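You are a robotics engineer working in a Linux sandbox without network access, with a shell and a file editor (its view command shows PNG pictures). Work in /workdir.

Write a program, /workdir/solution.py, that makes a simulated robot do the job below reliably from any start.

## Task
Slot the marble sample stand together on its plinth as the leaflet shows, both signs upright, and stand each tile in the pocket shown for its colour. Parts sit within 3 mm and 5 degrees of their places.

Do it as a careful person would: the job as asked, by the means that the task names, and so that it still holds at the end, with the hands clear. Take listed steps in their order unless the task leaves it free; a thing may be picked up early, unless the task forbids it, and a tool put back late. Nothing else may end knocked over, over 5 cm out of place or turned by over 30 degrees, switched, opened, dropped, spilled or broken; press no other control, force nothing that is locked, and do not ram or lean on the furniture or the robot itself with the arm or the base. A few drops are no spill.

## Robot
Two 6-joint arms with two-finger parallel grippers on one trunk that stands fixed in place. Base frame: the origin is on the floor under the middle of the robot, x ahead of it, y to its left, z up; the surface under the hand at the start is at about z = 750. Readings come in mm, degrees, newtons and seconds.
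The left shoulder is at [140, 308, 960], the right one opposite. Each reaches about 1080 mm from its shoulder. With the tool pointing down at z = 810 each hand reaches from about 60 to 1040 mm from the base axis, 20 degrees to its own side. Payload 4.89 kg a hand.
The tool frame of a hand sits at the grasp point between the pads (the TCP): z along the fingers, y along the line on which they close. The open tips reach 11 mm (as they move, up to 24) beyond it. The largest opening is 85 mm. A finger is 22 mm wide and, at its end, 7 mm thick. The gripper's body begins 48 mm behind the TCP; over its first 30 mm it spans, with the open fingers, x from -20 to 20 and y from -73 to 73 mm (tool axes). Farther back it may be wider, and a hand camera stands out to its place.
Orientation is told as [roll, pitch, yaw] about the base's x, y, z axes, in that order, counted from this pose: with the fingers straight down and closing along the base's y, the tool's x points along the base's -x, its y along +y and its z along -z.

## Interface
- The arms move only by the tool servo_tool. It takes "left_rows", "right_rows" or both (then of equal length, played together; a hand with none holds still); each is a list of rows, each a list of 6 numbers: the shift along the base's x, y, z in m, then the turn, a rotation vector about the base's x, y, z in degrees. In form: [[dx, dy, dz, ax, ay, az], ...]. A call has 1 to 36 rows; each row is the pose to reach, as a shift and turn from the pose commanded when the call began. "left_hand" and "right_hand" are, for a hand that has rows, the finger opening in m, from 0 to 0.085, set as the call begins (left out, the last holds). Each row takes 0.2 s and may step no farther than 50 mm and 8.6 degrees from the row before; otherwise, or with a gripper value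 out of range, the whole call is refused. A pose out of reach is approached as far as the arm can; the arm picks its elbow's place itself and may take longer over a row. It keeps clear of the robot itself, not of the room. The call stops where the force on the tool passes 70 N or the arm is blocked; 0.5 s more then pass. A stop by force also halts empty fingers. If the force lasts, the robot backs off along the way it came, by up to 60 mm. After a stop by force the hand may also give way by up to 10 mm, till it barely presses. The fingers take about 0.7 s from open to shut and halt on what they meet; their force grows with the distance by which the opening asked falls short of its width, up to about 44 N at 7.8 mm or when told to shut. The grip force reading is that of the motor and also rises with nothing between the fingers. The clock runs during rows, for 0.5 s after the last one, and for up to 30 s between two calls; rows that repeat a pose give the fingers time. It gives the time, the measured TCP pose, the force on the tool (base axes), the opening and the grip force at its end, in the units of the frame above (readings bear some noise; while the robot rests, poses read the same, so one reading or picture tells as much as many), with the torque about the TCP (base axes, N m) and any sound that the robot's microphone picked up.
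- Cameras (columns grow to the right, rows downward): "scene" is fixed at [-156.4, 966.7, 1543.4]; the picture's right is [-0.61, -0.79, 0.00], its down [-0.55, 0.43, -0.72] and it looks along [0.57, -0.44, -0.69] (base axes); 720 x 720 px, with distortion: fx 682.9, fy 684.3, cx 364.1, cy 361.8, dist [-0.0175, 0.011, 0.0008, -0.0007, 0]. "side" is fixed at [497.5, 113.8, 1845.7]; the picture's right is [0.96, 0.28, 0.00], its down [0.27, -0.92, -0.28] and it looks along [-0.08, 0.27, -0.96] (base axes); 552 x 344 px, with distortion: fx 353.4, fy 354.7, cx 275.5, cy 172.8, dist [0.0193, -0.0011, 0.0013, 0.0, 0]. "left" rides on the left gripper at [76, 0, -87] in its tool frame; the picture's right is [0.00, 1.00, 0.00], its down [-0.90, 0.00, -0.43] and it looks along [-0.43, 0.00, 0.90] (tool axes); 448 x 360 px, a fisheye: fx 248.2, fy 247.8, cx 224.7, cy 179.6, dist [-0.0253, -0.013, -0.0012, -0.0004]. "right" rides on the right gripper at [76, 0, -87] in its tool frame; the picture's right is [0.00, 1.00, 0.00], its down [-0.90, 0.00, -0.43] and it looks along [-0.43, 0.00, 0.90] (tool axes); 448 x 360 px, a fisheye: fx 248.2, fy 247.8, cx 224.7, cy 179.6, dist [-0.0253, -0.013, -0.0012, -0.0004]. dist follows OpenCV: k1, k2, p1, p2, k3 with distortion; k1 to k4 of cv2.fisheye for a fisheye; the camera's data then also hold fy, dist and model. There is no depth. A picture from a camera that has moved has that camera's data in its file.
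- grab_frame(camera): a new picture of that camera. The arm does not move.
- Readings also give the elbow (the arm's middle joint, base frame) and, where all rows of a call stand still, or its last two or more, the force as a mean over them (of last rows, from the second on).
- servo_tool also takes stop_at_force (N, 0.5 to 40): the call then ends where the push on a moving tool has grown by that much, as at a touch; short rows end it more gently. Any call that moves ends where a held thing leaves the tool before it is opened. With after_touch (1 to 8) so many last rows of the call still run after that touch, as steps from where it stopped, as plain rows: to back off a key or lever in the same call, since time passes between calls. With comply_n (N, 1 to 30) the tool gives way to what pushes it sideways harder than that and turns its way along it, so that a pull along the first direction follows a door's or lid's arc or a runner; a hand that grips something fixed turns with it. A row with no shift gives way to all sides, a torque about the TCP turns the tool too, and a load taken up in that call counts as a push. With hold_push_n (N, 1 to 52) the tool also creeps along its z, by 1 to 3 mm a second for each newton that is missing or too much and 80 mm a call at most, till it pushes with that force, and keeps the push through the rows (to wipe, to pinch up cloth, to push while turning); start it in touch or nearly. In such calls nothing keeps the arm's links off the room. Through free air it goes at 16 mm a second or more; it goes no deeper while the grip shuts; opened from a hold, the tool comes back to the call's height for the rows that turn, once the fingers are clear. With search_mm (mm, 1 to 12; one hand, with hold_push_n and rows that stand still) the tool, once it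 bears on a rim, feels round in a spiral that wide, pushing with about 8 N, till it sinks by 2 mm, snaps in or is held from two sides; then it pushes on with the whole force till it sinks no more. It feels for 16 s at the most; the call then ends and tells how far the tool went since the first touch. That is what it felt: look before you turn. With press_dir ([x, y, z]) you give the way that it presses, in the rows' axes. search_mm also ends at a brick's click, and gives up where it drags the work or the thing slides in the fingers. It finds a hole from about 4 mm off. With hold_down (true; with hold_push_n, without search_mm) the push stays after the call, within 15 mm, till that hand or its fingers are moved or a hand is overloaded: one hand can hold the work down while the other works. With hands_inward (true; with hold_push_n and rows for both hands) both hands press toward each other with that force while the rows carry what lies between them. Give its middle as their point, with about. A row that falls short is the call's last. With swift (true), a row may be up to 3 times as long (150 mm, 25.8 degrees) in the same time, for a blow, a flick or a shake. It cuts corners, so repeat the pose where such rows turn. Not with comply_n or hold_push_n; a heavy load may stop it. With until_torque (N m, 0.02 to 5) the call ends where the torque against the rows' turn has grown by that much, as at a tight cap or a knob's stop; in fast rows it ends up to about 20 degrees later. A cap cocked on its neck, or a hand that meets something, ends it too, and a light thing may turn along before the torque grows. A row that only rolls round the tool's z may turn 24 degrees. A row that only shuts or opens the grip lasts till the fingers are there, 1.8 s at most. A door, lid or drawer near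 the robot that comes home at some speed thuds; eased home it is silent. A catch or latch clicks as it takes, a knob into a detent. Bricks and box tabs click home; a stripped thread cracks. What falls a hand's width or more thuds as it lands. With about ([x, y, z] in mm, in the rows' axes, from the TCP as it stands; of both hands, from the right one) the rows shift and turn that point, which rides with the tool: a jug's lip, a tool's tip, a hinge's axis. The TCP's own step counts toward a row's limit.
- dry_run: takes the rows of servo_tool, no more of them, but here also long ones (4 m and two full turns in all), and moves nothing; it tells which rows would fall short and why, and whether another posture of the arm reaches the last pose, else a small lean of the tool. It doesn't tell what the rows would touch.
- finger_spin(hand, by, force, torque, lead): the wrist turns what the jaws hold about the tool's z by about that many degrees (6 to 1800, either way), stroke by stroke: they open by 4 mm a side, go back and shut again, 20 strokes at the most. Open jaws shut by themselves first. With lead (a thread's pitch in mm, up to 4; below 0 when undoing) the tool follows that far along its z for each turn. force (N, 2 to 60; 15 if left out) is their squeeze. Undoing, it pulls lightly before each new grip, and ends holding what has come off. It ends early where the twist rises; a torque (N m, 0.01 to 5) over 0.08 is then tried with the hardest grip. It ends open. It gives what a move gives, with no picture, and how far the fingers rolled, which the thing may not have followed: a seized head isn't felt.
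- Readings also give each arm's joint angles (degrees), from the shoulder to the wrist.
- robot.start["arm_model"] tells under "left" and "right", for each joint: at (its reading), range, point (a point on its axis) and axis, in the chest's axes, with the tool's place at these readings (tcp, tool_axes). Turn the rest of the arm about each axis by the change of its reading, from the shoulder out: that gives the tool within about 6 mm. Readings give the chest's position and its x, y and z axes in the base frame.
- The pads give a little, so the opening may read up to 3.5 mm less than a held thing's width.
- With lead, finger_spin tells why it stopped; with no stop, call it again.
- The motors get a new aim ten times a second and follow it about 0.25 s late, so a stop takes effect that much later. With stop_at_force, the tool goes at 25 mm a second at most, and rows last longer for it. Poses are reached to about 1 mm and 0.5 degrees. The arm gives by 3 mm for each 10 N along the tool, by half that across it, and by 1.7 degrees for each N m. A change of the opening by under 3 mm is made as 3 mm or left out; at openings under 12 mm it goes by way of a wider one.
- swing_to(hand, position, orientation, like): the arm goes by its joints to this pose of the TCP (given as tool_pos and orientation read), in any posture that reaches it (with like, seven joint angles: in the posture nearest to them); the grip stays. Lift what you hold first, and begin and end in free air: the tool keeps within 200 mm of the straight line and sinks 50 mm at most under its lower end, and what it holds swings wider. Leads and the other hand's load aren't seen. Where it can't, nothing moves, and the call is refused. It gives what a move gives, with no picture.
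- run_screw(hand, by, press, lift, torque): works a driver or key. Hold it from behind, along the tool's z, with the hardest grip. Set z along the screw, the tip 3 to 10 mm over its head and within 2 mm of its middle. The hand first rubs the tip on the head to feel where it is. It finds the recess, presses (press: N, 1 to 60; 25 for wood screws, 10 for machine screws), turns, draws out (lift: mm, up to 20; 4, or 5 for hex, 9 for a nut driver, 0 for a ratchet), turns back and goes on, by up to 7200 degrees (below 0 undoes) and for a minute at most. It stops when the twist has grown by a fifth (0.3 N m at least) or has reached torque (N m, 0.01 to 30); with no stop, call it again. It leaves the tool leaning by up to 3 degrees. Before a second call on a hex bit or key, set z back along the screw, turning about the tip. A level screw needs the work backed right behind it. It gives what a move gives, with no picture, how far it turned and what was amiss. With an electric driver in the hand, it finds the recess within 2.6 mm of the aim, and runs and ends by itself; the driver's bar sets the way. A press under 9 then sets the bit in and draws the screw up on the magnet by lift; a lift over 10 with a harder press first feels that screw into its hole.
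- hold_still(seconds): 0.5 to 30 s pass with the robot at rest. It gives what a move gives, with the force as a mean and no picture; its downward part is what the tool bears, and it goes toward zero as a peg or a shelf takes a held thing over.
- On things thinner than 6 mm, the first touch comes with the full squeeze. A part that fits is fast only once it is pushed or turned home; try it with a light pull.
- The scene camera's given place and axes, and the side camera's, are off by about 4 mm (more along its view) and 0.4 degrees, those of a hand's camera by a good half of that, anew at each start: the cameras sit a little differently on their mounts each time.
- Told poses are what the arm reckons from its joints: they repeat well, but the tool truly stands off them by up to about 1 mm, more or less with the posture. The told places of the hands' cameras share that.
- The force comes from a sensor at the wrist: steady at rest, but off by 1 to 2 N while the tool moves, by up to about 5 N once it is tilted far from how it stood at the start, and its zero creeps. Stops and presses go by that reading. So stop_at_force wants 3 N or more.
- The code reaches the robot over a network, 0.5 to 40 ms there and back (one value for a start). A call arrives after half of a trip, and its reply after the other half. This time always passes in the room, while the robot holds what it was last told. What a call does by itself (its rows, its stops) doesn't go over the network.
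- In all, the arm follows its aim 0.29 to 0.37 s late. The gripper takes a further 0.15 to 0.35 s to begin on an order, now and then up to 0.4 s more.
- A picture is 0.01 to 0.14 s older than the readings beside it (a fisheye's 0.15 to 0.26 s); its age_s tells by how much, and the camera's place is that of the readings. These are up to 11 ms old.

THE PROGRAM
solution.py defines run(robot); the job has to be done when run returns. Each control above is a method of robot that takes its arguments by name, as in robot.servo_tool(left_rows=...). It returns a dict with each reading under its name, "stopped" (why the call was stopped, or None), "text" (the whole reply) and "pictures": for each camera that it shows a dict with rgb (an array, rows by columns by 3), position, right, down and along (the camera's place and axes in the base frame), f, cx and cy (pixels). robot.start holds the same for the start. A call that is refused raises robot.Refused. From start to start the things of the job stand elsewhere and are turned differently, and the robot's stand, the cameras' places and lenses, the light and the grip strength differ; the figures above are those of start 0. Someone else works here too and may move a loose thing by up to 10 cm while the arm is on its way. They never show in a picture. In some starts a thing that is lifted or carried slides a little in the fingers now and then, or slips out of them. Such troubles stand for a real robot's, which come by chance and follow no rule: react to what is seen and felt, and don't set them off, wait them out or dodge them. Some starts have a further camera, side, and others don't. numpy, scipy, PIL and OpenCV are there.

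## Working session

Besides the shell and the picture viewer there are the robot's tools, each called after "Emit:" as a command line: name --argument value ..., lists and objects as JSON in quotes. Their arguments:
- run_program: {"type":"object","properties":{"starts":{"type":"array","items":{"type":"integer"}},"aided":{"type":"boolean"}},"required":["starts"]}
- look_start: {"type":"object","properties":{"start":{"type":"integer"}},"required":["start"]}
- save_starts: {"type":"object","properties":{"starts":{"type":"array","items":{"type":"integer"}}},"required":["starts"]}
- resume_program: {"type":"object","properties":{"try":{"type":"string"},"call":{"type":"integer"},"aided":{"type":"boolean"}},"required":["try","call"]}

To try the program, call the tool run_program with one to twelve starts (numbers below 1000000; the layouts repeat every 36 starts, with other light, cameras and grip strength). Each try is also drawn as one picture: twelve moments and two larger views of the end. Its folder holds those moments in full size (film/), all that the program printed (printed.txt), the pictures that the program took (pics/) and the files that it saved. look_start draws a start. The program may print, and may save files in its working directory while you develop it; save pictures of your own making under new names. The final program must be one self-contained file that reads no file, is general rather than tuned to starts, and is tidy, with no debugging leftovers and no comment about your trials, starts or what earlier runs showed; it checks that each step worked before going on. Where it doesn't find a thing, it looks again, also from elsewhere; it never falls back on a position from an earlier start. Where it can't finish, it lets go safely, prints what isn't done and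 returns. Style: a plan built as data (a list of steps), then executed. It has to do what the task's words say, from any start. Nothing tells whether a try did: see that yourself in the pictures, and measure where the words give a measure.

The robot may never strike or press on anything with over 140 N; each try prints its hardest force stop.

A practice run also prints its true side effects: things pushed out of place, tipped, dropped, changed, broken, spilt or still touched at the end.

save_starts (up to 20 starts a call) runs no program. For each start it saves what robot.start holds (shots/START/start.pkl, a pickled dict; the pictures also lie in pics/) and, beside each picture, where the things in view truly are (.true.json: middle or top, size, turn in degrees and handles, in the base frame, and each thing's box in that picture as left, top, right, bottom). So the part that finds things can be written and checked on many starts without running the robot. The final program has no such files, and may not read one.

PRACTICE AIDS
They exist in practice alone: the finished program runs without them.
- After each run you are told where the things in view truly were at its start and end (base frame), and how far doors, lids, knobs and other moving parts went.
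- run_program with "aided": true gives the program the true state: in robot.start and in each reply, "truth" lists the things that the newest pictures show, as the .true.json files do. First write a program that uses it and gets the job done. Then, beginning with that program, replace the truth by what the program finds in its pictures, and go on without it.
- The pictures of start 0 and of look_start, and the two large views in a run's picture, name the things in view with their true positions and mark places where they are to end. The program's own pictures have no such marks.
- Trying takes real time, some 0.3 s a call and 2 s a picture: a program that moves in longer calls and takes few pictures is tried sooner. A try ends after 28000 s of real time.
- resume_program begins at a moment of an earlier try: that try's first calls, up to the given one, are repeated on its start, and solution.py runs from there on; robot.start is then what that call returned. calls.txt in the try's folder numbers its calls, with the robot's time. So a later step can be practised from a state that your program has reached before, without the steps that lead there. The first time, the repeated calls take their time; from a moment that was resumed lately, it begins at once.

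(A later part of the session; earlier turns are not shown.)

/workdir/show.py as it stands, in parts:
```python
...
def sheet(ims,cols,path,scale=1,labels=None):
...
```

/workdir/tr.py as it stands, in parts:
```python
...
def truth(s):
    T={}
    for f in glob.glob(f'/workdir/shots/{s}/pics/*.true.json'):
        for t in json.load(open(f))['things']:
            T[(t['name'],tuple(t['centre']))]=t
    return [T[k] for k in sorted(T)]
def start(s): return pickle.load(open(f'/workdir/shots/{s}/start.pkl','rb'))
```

```bash
cd /workdir && ls -la . src v runs | head -120 && cat src/a_geom.py
```

```text
.:
total 88
drwxr-xr-x  8 agent agent 4096 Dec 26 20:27 .
drwxr-xr-x 22 root  root  4096 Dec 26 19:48 ..
-rw-r--r--  1 agent agent 2755 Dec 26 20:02 base.py
-rw-r--r--  1 agent agent  865 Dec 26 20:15 m1.pkl
-rw-r--r--  1 agent agent 1159 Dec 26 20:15 m1.py
-rw-r--r--  1 agent agent 1984 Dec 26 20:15 m2.py
-rw-r--r--  1 agent agent  728 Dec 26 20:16 m3.py
-rw-r--r--  1 agent agent 1482 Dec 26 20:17 m4.py
-rw-r--r--  1 agent agent 1192 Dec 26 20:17 m5.py
-rw-r--r--  1 agent agent  982 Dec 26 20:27 m6.py
-rw-r--r--  1 agent agent 5370 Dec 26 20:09 meas.py
drwxr-xr-x  2 agent agent 4096 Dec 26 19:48 pics
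drwxr-xr-x  7 agent agent 4096 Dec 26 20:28 runs
drwxr-xr-x 42 agent agent 4096 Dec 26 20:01 shots
-rw-r--r--  1 agent agent 1261 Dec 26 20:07 show.py
-rw-r--r--  1 agent agent 3529 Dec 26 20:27 solution.py
drwxr-xr-x  2 agent agent 4096 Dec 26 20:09 src
drwxr-xr-x  3 agent agent 4096 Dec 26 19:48 start0
-rw-r--r--  1 agent agent  332 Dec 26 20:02 tr.py
drwxr-xr-x  2 agent agent 4096 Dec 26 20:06 v

runs:
total 28
drwxr-xr-x 7 agent agent 4096 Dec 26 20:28 .
drwxr-xr-x 8 agent agent 4096 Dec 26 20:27 ..
drwxr-xr-x 4 agent agent 4096 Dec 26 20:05 003_start17
drwxr-xr-x 4 agent agent 4096 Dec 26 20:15 004_start17
drwxr-xr-x 4 agent agent 4096 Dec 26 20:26 005_start17
drwxr-xr-x 4 agent agent 4096 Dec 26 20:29 006_start1
drwxr-xr-x 4 agent agent 4096 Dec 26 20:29 006_start17

src:
total 16
drwxr-xr-x 2 agent agent 4096 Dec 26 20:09 .
drwxr-xr-x 8 agent agent 4096 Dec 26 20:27 ..
-rw-r--r-- 1 agent agent 6231 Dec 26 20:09 a_geom.py

v:
total 16040
drwxr-xr-x 2 agent agent    4096 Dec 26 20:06 .
drwxr-xr-x 8 agent agent    4096 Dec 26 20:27 ..
-rw-r--r-- 1 agent agent 1813006 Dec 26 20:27 a.png
-rw-r--r-- 1 agent agent  853973 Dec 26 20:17 b.png
-rw-r--r-- 1 agent agent 2799050 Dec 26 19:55 g0.png
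-rw-r--r-- 1 agent agent 2708796 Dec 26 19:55 g1.png
-rw-r--r-- 1 agent agent 2631527 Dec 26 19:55 g2.png
-rw-r--r-- 1 agent agent 2724781 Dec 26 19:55 g3.png
-rw-r--r-- 1 agent agent 2868315 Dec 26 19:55 g4.png
import itertools

import cv2
import numpy as np
from scipy.spatial.transform import Rotation

# ---------------------------------------------------------------- geometry (mm, degrees)

X, Y, Z = np.eye(3)


def unit(v):
    return v / (np.linalg.norm(v, axis=-1, keepdims=True) + 1e-12)


def turn(vector):
    """Rotation matrix of a rotation vector."""
    return cv2.Rodrigues(np.radians(np.asarray(vector, float)))[0]


def turn_of(matrix):
    """Rotation vector of a rotation matrix."""
    return Rotation.from_matrix(matrix[:3, :3]).as_rotvec(degrees=True)


def frame(position=(0, 0, 0), rotation=None):
    pose = np.eye(4)
    pose[:3, 3] = position
    if rotation is not None:
        pose[:3, :3] = rotation
    return pose


def inverse(pose):
    return frame(-pose[:3, :3].T @ pose[:3, 3], pose[:3, :3].T)


def apply(pose, points):
    return np.asarray(points, float) @ pose[:3, :3].T + pose[:3, 3]


def shifted(pose, shift):
    return frame(pose[:3, 3] + shift, pose[:3, :3])


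def gap(a, b):
    """Distance and angle between two poses."""
    cosine = (np.trace(a[:3, :3].T @ b[:3, :3]) - 1) / 2
    return np.linalg.norm(a[:3, 3] - b[:3, 3]), np.degrees(np.arccos(np.clip(cosine, -1, 1)))


def blend(a, b, share):
    return frame(a[:3, 3] + share * (b[:3, 3] - a[:3, 3]),
                 turn(share * turn_of(b[:3, :3] @ a[:3, :3].T)) @ a[:3, :3])


def box(size, centre=(0, 0, 0)):
    return np.array([np.subtract(centre, np.divide(size, 2)), np.add(centre, np.divide(size, 2))])


def span(x, y, z):
    return np.array([x, y, z], float).T


class Shape:
    """A solid made of boxes with box-shaped cuts, sampled along its edges and faces."""

    def __init__(self, solids, cuts=(), step=3.0):
        every = np.array([*solids, *cuts])
        self.bounds = np.array([np.min(solids, axis=(0, 1)), np.max(solids, axis=(0, 1))])
        self.centre = self.bounds.mean(axis=0)
        self.size = self.bounds[1] - self.bounds[0]
        self.corners = np.array(list(itertools.product(*self.bounds.T)))
        self.grid = [np.unique(np.clip(every[:, :, k], *self.bounds[:, k]).round(4)) for k in range(3)]
        middles = np.stack(np.meshgrid(*[(g[1:] + g[:-1]) / 2 for g in self.grid], indexing='ij'), axis=-1)
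        inside = ((middles[..., None, :] > every[:, 0]) & (middles[..., None, :] < every[:, 1])).all(axis=-1)
        self.cells = inside[..., :len(solids)].any(axis=-1) & ~inside[..., len(solids):].any(axis=-1)
        self.boxes = self._merge_cells()
        self.points, self.tangents, self.normals = self._sample_edges(step)
        self.skin, self.skin_normals = self._sample_faces(2 * step)

    def _merge_cells(self):
        left, boxes = self.cells.copy(), []
        while left.any():
            low = np.argwhere(left)[0]
            high = low + 1
            for k in np.argsort(self.size):
                while high[k] < left.shape[k] and self.cells[tuple(map(slice, low, high + np.eye(3, dtype=int)[k]))].all():
                    high[k] += 1
            left[tuple(map(slice, low, high))] = False
            boxes.append([[g[i] for g, i in zip(self.grid, end)] for end in (low, high)])
        return np.array(boxes)

    def _sample_edges(self, step):
        points, tangents, normals, axes = [], [], [], np.eye(3)
        for k in range(3):
            i, j = (k + 1) % 3, (k + 2) % 3
            cells = np.pad(self.cells.transpose(i, j, k), ((1, 1), (1, 1), (0, 0)))
            for a, b in np.ndindex(len(self.grid[i]), len(self.grid[j])):
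                around = cells[a:a + 2, b:b + 2].reshape(4, -1)
                start = 0
                for filled, run in itertools.groupby(map(tuple, around.T)):
                    end = start + len(list(run))
                    if sum(filled) == 1:
                        low, high = self.grid[k][start], self.grid[k][end]
                        count = max(1, round((high - low) / step))
                        corner = filled.index(True)
                        for along in low + (np.arange(count) + 0.5) * (high - low) / count:
                            points.append(self.grid[i][a] * axes[i] + self.grid[j][b] * axes[j] + along * axes[k])
                            tangents.append(axes[k])
                            normals.append([axes[i] * (1 - 2 * (corner // 2)), axes[j] * (1 - 2 * (corner % 2))])
                    start = end
        return np.array(points), np.array(tangents), np.array(normals)

    def _sample_faces(self, step):
        points, normals = [], []
        counts = np.maximum(1, np.round(self.size / step)).astype(int)
        lines = [low + (np.arange(n) + 0.5) * size / n for low, size, n in zip(self.bounds[0], self.size, counts)]
        for k, sign in itertools.product(range(3), (-1, 1)):
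            sheet = np.stack(np.meshgrid(*lines[:k], self.grid[k], *lines[k + 1:]), axis=-1).reshape(-1, 3)
            normal = sign * np.eye(3)[k]
            sheet = sheet[self.contains(sheet - 0.01 * normal) & ~self.contains(sheet + 0.01 * normal)]
            points.append(sheet)
            normals.append(np.tile(normal, (len(sheet), 1)))
        return np.vstack(points), np.vstack(normals)

    def contains(self, points):
        return ((points[:, None] >= self.boxes[:, 0]) & (points[:, None] <= self.boxes[:, 1])).all(axis=2).any(axis=1)

    def distance(self, points):
        """Signed distance of points from the solid."""
        out = np.maximum(self.boxes[:, 0] - points[:, None], points[:, None] - self.boxes[:, 1])
        return (np.linalg.norm(np.maximum(out, 0), axis=2) + np.minimum(out.max(axis=2), 0)).min(axis=1)

    def hides(self, eye, points):
        """Which of the points the solid hides from the eye."""
        def crossed(boxes, ends):
            scale = 1 / (ends - eye + 1e-9)[:, None]
            a, b = (boxes[:, 0] + 0.02 - eye) * scale, (boxes[:, 1] - 0.02 - eye) * scale
            enter, leave = np.minimum(a, b).max(axis=2), np.maximum(a, b).min(axis=2)
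            return ((enter < leave) & (leave > 0) & (enter < 0.999)).any(axis=1)

        hidden = crossed(self.bounds[None], points)
        if len(self.boxes) > 1 and hidden.any():
            hidden[hidden] = crossed(self.boxes, points[hidden])
        return hidden
```

```bash
cd /workdir && cat base.py && cat tr.py show.py && cat meas.py
```

```text
import numpy as np, cv2, pickle, time
from scipy.spatial.transform import Rotation as Rot
R0=np.diag([-1.,1.,-1.])
def rpy(r,p,y): return Rot.from_euler('xyz',[r,p,y],degrees=True).as_matrix()@R0
def pose_of(rep,h): return np.array(rep[h+'_tool_pos'],float), rpy(*rep[h+'_orientation'])
def project(pic,P):
    P=np.atleast_2d(np.asarray(P,float)); C=np.array([pic['right'],pic['down'],pic['along']],float)
    q=(P-np.array(pic['position']))@C.T
    d=pic['dist']
    if pic['model']=='fisheye':
        r=np.hypot(q[:,0],q[:,1])+1e-12; t=np.arctan2(r,q[:,2]); t2=t*t
        s=t*(1+t2*(d[0]+t2*(d[1]+t2*(d[2]+t2*d[3]))))/r
        x,y=q[:,0]*s,q[:,1]*s
    else:
        a,b=q[:,0]/q[:,2],q[:,1]/q[:,2]; r2=a*a+b*b; k=1+r2*(d[0]+r2*(d[1]+r2*d[4]))
        x=a*k+2*d[2]*a*b+d[3]*(r2+2*a*a); y=b*k+d[2]*(r2+2*b*b)+2*d[3]*a*b
    return np.stack([pic['f']*x+pic['cx'],pic['fy']*y+pic['cy']],1)
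def rays(pic,uv):
    uv=np.atleast_2d(np.asarray(uv,float)); x=(uv[:,0]-pic['cx'])/pic['f']; y=(uv[:,1]-pic['cy'])/pic['fy']; d=pic['dist']
    if pic['model']=='fisheye':
        td=np.hypot(x,y)+1e-12; t=td.copy()
        for _ in range(10):
            t2=t*t; t=td/(1+t2*(d[0]+t2*(d[1]+t2*(d[2]+t2*d[3]))))
        q=np.stack([x/td*np.sin(t),y/td*np.sin(t),np.cos(t)],1)
    else:
        a,b=x.copy(),y.copy()
        for _ in range(10):
            r2=a*a+b*b; k=1+r2*(d[0]+r2*(d[1]+r2*d[4]))
            a,b=(x-2*d[2]*a*b-d[3]*(r2+2*a*a))/k,(y-d[2]*(r2+2*b*b)-2*d[3]*a*b)/k
        q=np.stack([a,b,np.ones_like(a)],1); q/=np.linalg.norm(q,axis=1)[:,None]
    return q@np.array([pic['right'],pic['down'],pic['along']],float)
def on_z(pic,uv,z):
    r=rays(pic,uv); o=np.array(pic['position']); return o+r*((z-o[2])/r[:,2])[:,None]
def plane_view(pic,o,ex,ey,w,h,res):
    u,v=np.meshgrid(np.arange(int(w/res))*res,np.arange(int(h/res))*res)
    P=np.asarray(o,float)+u.reshape(-1,1)*np.asarray(ex,float)+v.reshape(-1,1)*np.asarray(ey,float)
    m=project(pic,P).reshape(u.shape+(2,)).astype(np.float32)
    return cv2.remap(pic['rgb'],m[...,0],m[...,1],cv2.INTER_CUBIC)
class Arm:
    def __init__(s,robot,h): s.r=robot; s.h=h; s.rep=robot.start
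    def pose(s): return pose_of(s.rep,s.h)
    def go(s,p,R,grip=None,step=45,**kw):
        p0,Ra=s.pose(); d=np.asarray(p,float)-p0; rv=Rot.from_matrix(R@Ra.T).as_rotvec(degrees=True)
        n=int(max(1,np.ceil(np.linalg.norm(d)/step),np.ceil(np.linalg.norm(rv)/8)))
        rows=[[*(d*k/n/1000),*(rv*k/n)] for k in range(1,n+1)]; rows=[[float(x) for x in r] for r in rows]; rows+=[rows[-1]]*2
        a={s.h+'_rows':rows}
        if grip is not None: a[s.h+'_hand']=grip/1000
        s.rep=s.r.servo_tool(**a,**kw); return s.rep
    def look(s):
        return s.r.grab_frame(camera=s.h)['pictures'][s.h]
import json,glob,pickle,numpy as np
def truth(s):
    T={}
    for f in glob.glob(f'/workdir/shots/{s}/pics/*.true.json'):
        for t in json.load(open(f))['things']:
            T[(t['name'],tuple(t['centre']))]=t
    return [T[k] for k in sorted(T)]
def start(s): return pickle.load(open(f'/workdir/shots/{s}/start.pkl','rb'))
import pickle,sys,cv2,numpy as np
def sheet(ims,cols,path,scale=1,labels=None):
    ims=[cv2.resize(i,None,fx=scale,fy=scale,interpolation=cv2.INTER_CUBIC) if scale!=1 else i.copy() for i in ims]
    h=max(i.shape[0] for i in ims); w=max(i.shape[1] for i in ims)
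    S=np.zeros((h*((len(ims)+cols-1)//cols),w*cols,3),np.uint8)
    for k,i in enumerate(ims):
        i=np.ascontiguousarray(i if i.ndim==3 else np.dstack([i]*3))
        if labels: cv2.putText(i,str(labels[k]),(4,14),0,0.5,(255,255,0),1)
        S[h*(k//cols):h*(k//cols)+i.shape[0],w*(k%cols):w*(k%cols)+i.shape[1]]=i
    cv2.imwrite(path,S[...,::-1])
def grid(im,x0,y0,res,step=10,flipy=False,gain=1.0):
    im=np.ascontiguousarray(np.clip(im*gain,0,255).astype(np.uint8)); h,w=im.shape[:2]
    for x in np.arange(np.ceil(x0/step)*step,x0+w*res,step):
        u=int(round((x-x0)/res)); cv2.putText(im,str(int(x)),(u-8,10),0,.33,(0,255,255),1)
        for v in range(0,h):
            y=y0+(-v if flipy else v)*res
            if abs(y/step-round(y/step))<res/step/2: cv2.circle(im,(u,v),1,(0,255,255),-1)
    for v in range(0,h):
        y=y0+(-v if flipy else v)*res
        if abs(y/step-round(y/step))<res/step/2: cv2.putText(im,str(int(round(y))),(0,v+4),0,.33,(0,255,255),1)
    return im
exec(open('/workdir/src/a_geom.py').read())
from base import project as bproj
from show import *
from scipy.optimize import least_squares
import pickle
def cam_of(p):
    u,_,vt=np.linalg.svd(np.array([p['right'],p['down'],p['along']]).T); return frame(p['position'],u@vt)
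def proj(p,C,P):
    q=dict(p); q['position']=C[:3,3]; q['right'],q['down'],q['along']=C[:3,:3].T; return bproj(q,P)
def dT(x): return frame(x[:3],turn(x[3:]))
FING=Shape([span((-30,22),(38,80),(-100,14)),span((-30,22),(-80,-38),(-100,14)),span((-40,40),(-80,80),(-150,-47))])
def find(p,uv,n,R):
    k=np.arange(-R-1,R+1.01,.5); t=np.stack([-n[:,1],n[:,0]],1); img=p['f32']
    pr=0
    for s in (-1.2,0,1.2):
        m=(uv[:,None]+k[None,:,None]*n[:,None]+s*t[:,None]).astype(np.float32)
        pr=pr+cv2.remap(img,m[...,0],m[...,1],cv2.INTER_CUBIC)/3
    g=np.linalg.norm(pr[:,2:]-pr[:,:-2],axis=2); kk=k[1:-1]
    pk=(g[:,1:-1]>=g[:,2:])&(g[:,1:-1]>g[:,:-2]); sc=np.where(pk,g[:,1:-1]*np.exp(-(kk[1:-1]/R)**2),0)
    i=sc.argmax(1)+1; r=np.arange(len(i)); a,b,c=g[r,i-1],g[r,i],g[r,i+1]
    return kk[i]+.25*(a-c)/(a-2*b+c-1e-9), sc.max(1)
def measure(build,dims,poses,free,views,fitdims,fitcam=True,radii=(6,4,3,2,2,1.5,1.5),corr=None,occ=(),minsep=2.2,verbose=True):
    """build(dims)->list of (solids,cuts) ; poses list; free: list of 6-sigmas"""
    dims=dict(dims); corr=corr if corr is not None else {'left':np.eye(4),'right':np.eye(4)}
    poses=[p.copy() for p in poses]
    for p in views: p['f32']=p['rgb'].astype(np.float32)
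    d0=dict(dims); acc=np.zeros(6*len(poses)+12+len(fitdims))
    for it,R in enumerate(radii):
        spec=build(dims); shapes=[Shape(*s) for s in spec]
        dP=[np.zeros((len(s.points),3,len(fitdims))) for s in shapes]
        for j,name in enumerate(fitdims):
            for si,(s,s2) in enumerate(zip(spec,build({**dims,name:dims[name]+1e-2}))):
                A=np.array([*s[0],*s[1]]);B=np.array([*s2[0],*s2[1]])
                for k in range(3):
                    for a,b in zip(A[:,:,k].ravel(),B[:,:,k].ravel()):
                        if a!=b: dP[si][np.abs(shapes[si].points[:,k]-a)<2e-4,k,j]=(b-a)/1e-2
        J=[];r=[];W=[];dbg=[]
        for p in views:
            C=cam_of(p)@corr[p['hand']]; eye=C[:3,3]; dd=[]
            tool=frame(*p['tcp'])
            for si,(s,T) in enumerate(zip(shapes,poses)):
                P=apply(T,s.points); vis=np.ones(len(P),bool)
                for s2,T2 in list(zip(shapes,poses))+[(FING,tool)]+list(occ):
                    I=inverse(T2); vis&=~s2.hides(apply(I,eye),apply(I,P))
                uv=proj(p,C,P); tt=proj(p,C,P+.5*s.tangents@T[:3,:3].T)-uv; t=unit(tt); n=np.stack([-t[:,1],t[:,0]],1)
                vis&=(uv[:,0]>8)&(uv[:,0]<440)&(uv[:,1]>8)&(uv[:,1]<352)&(np.hypot(uv[:,0]-224,uv[:,1]-180)<240)&(np.linalg.norm(tt,axis=1)>.15)
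                i=np.where(vis)[0]
                if len(i)<3: continue
                D=uv[i][None]-uv[i][:,None]; dn=np.abs((D*n[i][:,None]).sum(2)); dt=np.abs((D*t[i][:,None]).sum(2))
                other=np.linalg.norm(np.cross(s.points[i][None]-s.points[i][:,None],s.tangents[i][:,None]),axis=2)>.1
                i=i[~(other&(dn<minsep)&(dt<3)&(np.abs(t[i]@t[i].T)>.8)).any(1)]
                if len(i)<3: continue
                off,st=find(p,uv[i],n[i],R); ok=st>7; i=i[ok]; off=off[ok]; st=st[ok]
                g=np.stack([((proj(p,C,P[i]+.1*a)-uv[i])*n[i]).sum(1)/.1 for a in np.eye(3)],1)
                j=np.zeros((len(i),len(acc))); gl=g@T[:3,:3]
                j[:,6*si:6*si+3]=gl; j[:,6*si+3:6*si+6]=np.radians(np.cross(s.points[i],gl))
                o=6*len(poses)+6*(p['hand']=='right'); gc=g@C[:3,:3]
                j[:,o:o+3]=-gc; j[:,o+3:o+6]=-np.radians(np.cross(apply(inverse(C),P[i]),gc))
                j[:,6*len(poses)+12:]=np.einsum('nk,nkj->nj',gl,dP[si][i])
                J.append(j); r.append(off); W.append(np.minimum(st/25,1)); dd.append((uv[i],n[i],off))
            dbg.append(dd)
        J=np.vstack(J); r=np.concatenate(r); W=np.concatenate(W)
        sig=np.concatenate([np.ravel(free),([2,2,3,.3,.3,.3] if fitcam else [1e-4]*6)*2,[3 if it>1 else 1e-3]*len(fitdims)])
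        x=np.zeros(len(acc))
        for _ in range(8):
            e=r-J@x; w=W/(1+(e/(R/4))**2)
            H=(J.T*w)@J+np.diag(1/sig**2); x=np.linalg.solve(H,(J.T*w)@r-acc/sig**2)
        acc+=x
        for si in range(len(poses)): poses[si]=poses[si]@dT(x[6*si:6*si+6])
        for k,h in enumerate(('left','right')): o=6*len(poses)+6*k; corr[h]=corr[h]@dT(x[o:o+6])
        for j,name in enumerate(fitdims): dims[name]+=x[6*len(poses)+12+j]
    sd=np.sqrt(np.diag(np.linalg.inv(H)))
    if verbose:
        print('n',len(r),'med',np.median(np.abs(e)).round(3))
        for T in poses: print('pose',T[:3,3].round(2),Rotation.from_matrix(T[:3,:3]).as_euler('xyz',degrees=True).round(2))
        for h in corr: print(h,corr[h][:3,3].round(2),turn_of(corr[h]).round(2))
        print({n:(round(float(dims[n]),2),round(float(sd[6*len(poses)+12+j]),2)) for j,n in enumerate(fitdims)})
    return dims,poses,corr,dbg
def overlay(p,dd,sc=3):
    im=cv2.resize(p['rgb'],None,fx=sc,fy=sc,interpolation=cv2.INTER_CUBIC)
    for uv,n,off in dd:
        for a,b,c in zip(uv,n,off):
            q=(a+.5)*sc-.5; cv2.circle(im,tuple(np.round(q*16).astype(int)),14,(0,255,0) if abs(c)<.6 else (255,0,255),-1,cv2.LINE_AA,4)
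    return im
```

View /workdir/start0/pics/000_scene.png

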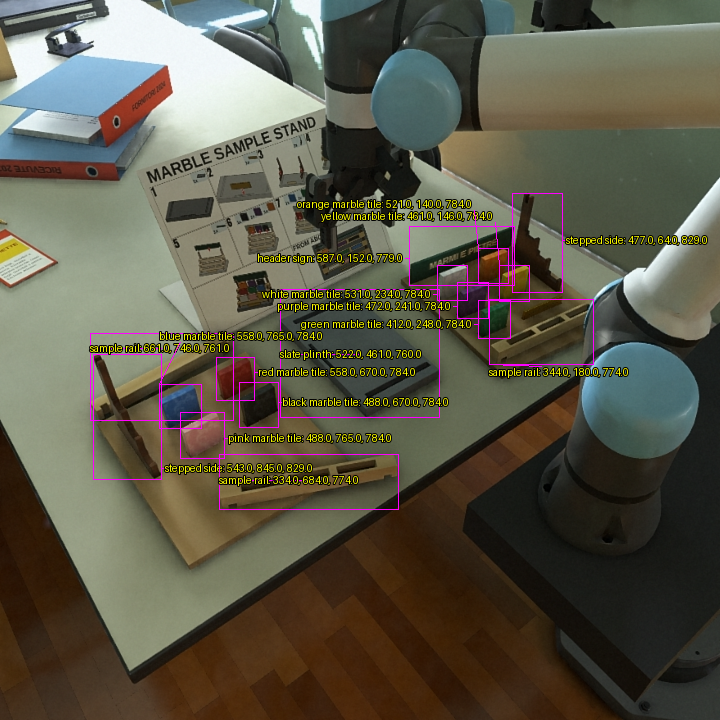

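```bash
cd /workdir && cat > /tmp/a.py <<'E'
import sys; sys.path.insert(0,'/workdir')
from tr import *; from show import *
ims=[];lab=[]
for s in (1,2,3,6,9,30):
    st=start(s); ims.append(st['pictures']['scene']['rgb']); lab.append(s)
sheet(ims,3,'v/a.png',labels=lab,scale=0.9)
st=start(0); print(st.keys()); print(st['pictures']['left'].keys()); print(st['arm_model'])
for t in truth(0): print(t)
E
python /tmp/a.py; cat solution.py | head -60; nproc; free -g
```

```text
dict_keys(['stopped', 'text', 'time', 'left_tool_pos', 'left_orientation', 'left_contact_force', 'left_moment', 'left_grip_width', 'left_gripper_force', 'left_joint angles', 'left_elbow', 'right_tool_pos', 'right_orientation', 'right_contact_force', 'right_moment', 'right_grip_width', 'right_gripper_force', 'right_joint angles', 'right_elbow', 'chest position', 'chest axes', 'pictures', 'arm_model'])
dict_keys(['position', 'right', 'down', 'along', 'f', 'cx', 'cy', 'fy', 'dist', 'model', 'age_s', 'rgb'])
{'left': {'at': [-35.54, -17.3, 0.0, 115.92, 98.71, 89.9, -35.46], 'range': [[-170.0, 170.0], [-95.0, 112.0], [0.0, 0.0], [2.0, 164.0], [-66.0, 273.0], [-170.0, 170.0], [-175.0, 175.0]], 'point': [[60.0, 420.0, 0.0], [140.2, 307.7, 0.0], [140.2, 307.7, 0.0], [-38.8, 340.8, 405.8], [276.6, 566.1, 347.1], [350.4, 462.8, 347.1], [432.0, 520.9, 247.2]], 'axis': [[0.0, 0.0, -1.0], [-0.5813, 0.8137, 0.0], [0.0, 0.0, 0.0], [-0.5813, 0.8137, 0.0], [0.5813, -0.8137, 0.0], [0.8137, 0.5813, 0.0018], [-0.0024, 0.0004, 1.0]], 'slides': [False, False, False, False, False, False, False], 'tcp': [432.4, 520.8, 105.2], 'tool_axes': [[-1.0, -0.0016, -0.0024], [-0.0016, 1.0, -0.0004], [0.0024, -0.0004, -1.0]]}, 'right': {'at': [28.99, 21.36, 0.0, 72.63, 94.05, 89.94, 29.01], 'range': [[-170.0, 170.0], [-95.0, 112.0], [0.0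, 0.0], [2.0, 164.0], [-66.0, 273.0], [-170.0, 170.0], [-175.0, 175.0]], 'point': [[60.0, -420.0, 0.0], [-6.9, -299.3, 0.0], [-6.9, -299.3, 0.0], [192.0, -338.9, 395.8], [534.1, -149.4, 368.5], [472.5, -38.3, 368.5], [560.1, 10.3, 268.6]], 'axis': [[0.0, 0.0, 1.0], [-0.4846, 0.8747, 0.0], [0.0, 0.0, 0.0], [-0.4846, 0.8747, 0.0], [0.4846, -0.8747, 0.0], [-0.8747, -0.4846, -0.0011], [0.0005, 0.0014, -1.0]], 'slides': [False, False, False, False, False, False, False], 'tcp': [560.1, 10.5, 126.6], 'tool_axes': [[-1.0, 0.0005, -0.0005], [0.0005, 1.0, 0.0014], [0.0005, 0.0014, -1.0]]}}
{'name': 'black marble tile', 'centre': [488.0, 670.0, 784.0], 'size': [54.0, 12.0, 60.0], 'yaw': -90.0, 'tilt': 0, 'foot_top_z': [754.0, 814.0], 'box': [297, 149, 339, 168]}
{'name': 'blue marble tile', 'centre': [558.0, 765.0, 784.0], 'size': [54.0, 12.0, 60.0], 'yaw': -90.0, 'tilt': 0, 'foot_top_z': [754.0, 814.0], 'box': [338, 185, 375, 205]}
{'name': 'green marble tile', 'centre': [412.0, 248.0, 784.0], 'size': [54.0, 12.0, 60.0], 'yaw': -97.0, 'tilt': 0, 'foot_top_z': [754.0, 814.0], 'box': [46, 109, 88, 130]}
{'name': 'header sign', 'centre': [587.0, 152.0, 779.0], 'size': [244.0, 6.0, 50.0], 'yaw': -97.0, 'tilt': 0, 'foot_top_z': [754.0, 804.0], 'box': [13, 191, 105, 221]}
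{'name': 'orange marble tile', 'centre': [521.0, 140.0, 784.0], 'size': [54.0, 12.0, 60.0], 'yaw': -97.0, 'tilt': 0, 'foot_top_z': [754.0, 814.0], 'box': [24, 167, 56, 187]}
{'name': 'pink marble tile', 'centre': [488.0, 765.0, 784.0], 'size': [54.0, 12.0, 60.0], 'yaw': -90.0, 'tilt': 0, 'foot_top_z': [754.0, 814.0], 'box': [345, 150, 385, 169]}
{'name': 'purple marble tile', 'centre': [472.0, 241.0, 784.0], 'size': [54.0, 12.0, 60.0], 'yaw': -97.0, 'tilt': 0, 'foot_top_z': [754.0, 814.0], 'box': [50, 142, 89, 162]}
{'name': 'red marble tile', 'centre': [558.0, 670.0, 784.0], 'size': [54.0, 12.0, 60.0], 'yaw': -90.0, 'tilt': 0, 'foot_top_z': [754.0, 814.0], 'box': [292, 186, 331, 207]}
{'name': 'sample rail', 'centre': [334.0, 684.0, 774.0], 'size': [244.0, 22.0, 25.0], 'yaw': -115.0, 'tilt': 0, 'foot_top_z': [762.0, 787.0], 'box': [258, 18, 391, 111]}
{'name': 'sample rail', 'centre': [344.0, 180.0, 774.0], 'size': [244.0, 22.0, 25.0], 'yaw': -97.0, 'tilt': 0, 'foot_top_z': [762.0, 787.0], 'box': [-3, 59, 100, 113]}
{'name': 'sample rail', 'centre': [661.0, 746.0, 761.0], 'size': [244.0, 22.0, 25.0], 'yaw': 94.0, 'tilt': 90, 'foot_top_z': [750.0, 772.0], 'box': [276, 218, 381, 245]}
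{'name': 'slate plinth', 'centre': [522.0, 461.0, 760.0], 'size': [260.0, 147.0, 20.0], 'yaw': 178.0, 'tilt': 0, 'foot_top_z': [750.0, 770.0], 'box': [142, 91, 239, 235]}
{'name': 'stepped side', 'centre': [477.0, 64.0, 829.0], 'size': [10.0, 125.0, 150.0], 'yaw': -97.0, 'tilt': 0, 'foot_top_z': [754.0, 904.0], 'box': [-14, 124, 29, 216]}
{'name': 'stepped side', 'centre': [543.0, 845.0, 829.0], 'size': [10.0, 125.0, 150.0], 'yaw': -90.0, 'tilt': 0, 'foot_top_z': [754.0, 904.0], 'box': [370, 152, 419, 257]}
{'name': 'white marble tile', 'centre': [531.0, 234.0, 784.0], 'size': [54.0, 12.0, 60.0], 'yaw': -97.0, 'tilt': 0, 'foot_top_z': [754.0, 814.0], 'box': [56, 171, 92, 193]}
{'name': 'yellow marble tile', 'centre': [461.0, 146.0, 784.0], 'size': [54.0, 12.0, 60.0], 'yaw': -97.0, 'tilt': 0, 'foot_top_z': [754.0, 814.0], 'box': [18, 140, 52, 159]}
import numpy as np, cv2, pickle, time
from scipy.spatial.transform import Rotation as Rot
R0=np.diag([-1.,1.,-1.])
def rpy(r,p,y): return Rot.from_euler('xyz',[r,p,y],degrees=True).as_matrix()@R0
def pose_of(rep,h): return np.array(rep[h+'_tool_pos'],float), rpy(*rep[h+'_orientation'])
def project(pic,P):
    P=np.atleast_2d(np.asarray(P,float)); C=np.array([pic['right'],pic['down'],pic['along']],float)
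    q=(P-np.array(pic['position']))@C.T
    d=pic['dist']
    if pic['model']=='fisheye':
        r=np.hypot(q[:,0],q[:,1])+1e-12; t=np.arctan2(r,q[:,2]); t2=t*t
        s=t*(1+t2*(d[0]+t2*(d[1]+t2*(d[2]+t2*d[3]))))/r
        x,y=q[:,0]*s,q[:,1]*s
    else:
        a,b=q[:,0]/q[:,2],q[:,1]/q[:,2]; r2=a*a+b*b; k=1+r2*(d[0]+r2*(d[1]+r2*d[4]))
        x=a*k+2*d[2]*a*b+d[3]*(r2+2*a*a); y=b*k+d[2]*(r2+2*b*b)+2*d[3]*a*b
    return np.stack([pic['f']*x+pic['cx'],pic['fy']*y+pic['cy']],1)
def rays(pic,uv):
    uv=np.atleast_2d(np.asarray(uv,float)); x=(uv[:,0]-pic['cx'])/pic['f']; y=(uv[:,1]-pic['cy'])/pic['fy']; d=pic['dist']
    if pic['model']=='fisheye':
        td=np.hypot(x,y)+1e-12; t=td.copy()
        for _ in range(10):
            t2=t*t; t=td/(1+t2*(d[0]+t2*(d[1]+t2*(d[2]+t2*d[3]))))
        q=np.stack([x/td*np.sin(t),y/td*np.sin(t),np.cos(t)],1)
    else:
        a,b=x.copy(),y.copy()
        for _ in range(10):
            r2=a*a+b*b; k=1+r2*(d[0]+r2*(d[1]+r2*d[4]))
            a,b=(x-2*d[2]*a*b-d[3]*(r2+2*a*a))/k,(y-d[2]*(r2+2*b*b)-2*d[3]*a*b)/k
        q=np.stack([a,b,np.ones_like(a)],1); q/=np.linalg.norm(q,axis=1)[:,None]
    return q@np.array([pic['right'],pic['down'],pic['along']],float)
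def on_z(pic,uv,z):
    r=rays(pic,uv); o=np.array(pic['position']); return o+r*((z-o[2])/r[:,2])[:,None]
def plane_view(pic,o,ex,ey,w,h,res):
    u,v=np.meshgrid(np.arange(int(w/res))*res,np.arange(int(h/res))*res)
    P=np.asarray(o,float)+u.reshape(-1,1)*np.asarray(ex,float)+v.reshape(-1,1)*np.asarray(ey,float)
    m=project(pic,P).reshape(u.shape+(2,)).astype(np.float32)
    return cv2.remap(pic['rgb'],m[...,0],m[...,1],cv2.INTER_CUBIC)
class Arm:
    def __init__(s,robot,h): s.r=robot; s.h=h; s.rep=robot.start
    def pose(s): return pose_of(s.rep,s.h)
    def go(s,p,R,grip=None,step=45,**kw):
        p0,Ra=s.pose(); d=np.asarray(p,float)-p0; rv=Rot.from_matrix(R@Ra.T).as_rotvec(degrees=True)
        n=int(max(1,np.ceil(np.linalg.norm(d)/step),np.ceil(np.linalg.norm(rv)/8)))
        rows=[[*(d*k/n/1000),*(rv*k/n)] for k in range(1,n+1)]; rows=[[float(x) for x in r] for r in rows]; rows+=[rows[-1]]*2
        a={s.h+'_rows':rows}
        if grip is not None: a[s.h+'_hand']=grip/1000
        s.rep=s.r.servo_tool(**a,**kw); return s.rep
    def look(s):
        return s.r.grab_frame(camera=s.h)['pictures'][s.h]
def run(robot):
    L=Arm(robot,'left'); log=[]
    cp,cR=L.pose(); print(cp, L.rep['left_orientation'])
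    def step(d,rv,n=1):
        nonlocal cp,cR
        d=np.array(d,float); rv=np.array(rv,float)
        rows=[[float(x) for x in (*(d*k/n/1000),*(rv*k/n))] for k in range(1,n+1)]
        r=L.rep=robot.servo_tool(left_rows=rows); cp=cp+d; cR=Rot.from_rotvec(rv,degrees=True).as_matrix()@cR
        log.append((cp,cR,*L.pose(),r['left_joint angles']))
    for k in range(12): step([.25,0,0],[0,0,0])
2
               total        used        free      shared  buff/cache   available
Mem:               3           0           3           0           0           3
Swap:              0           0           0
```

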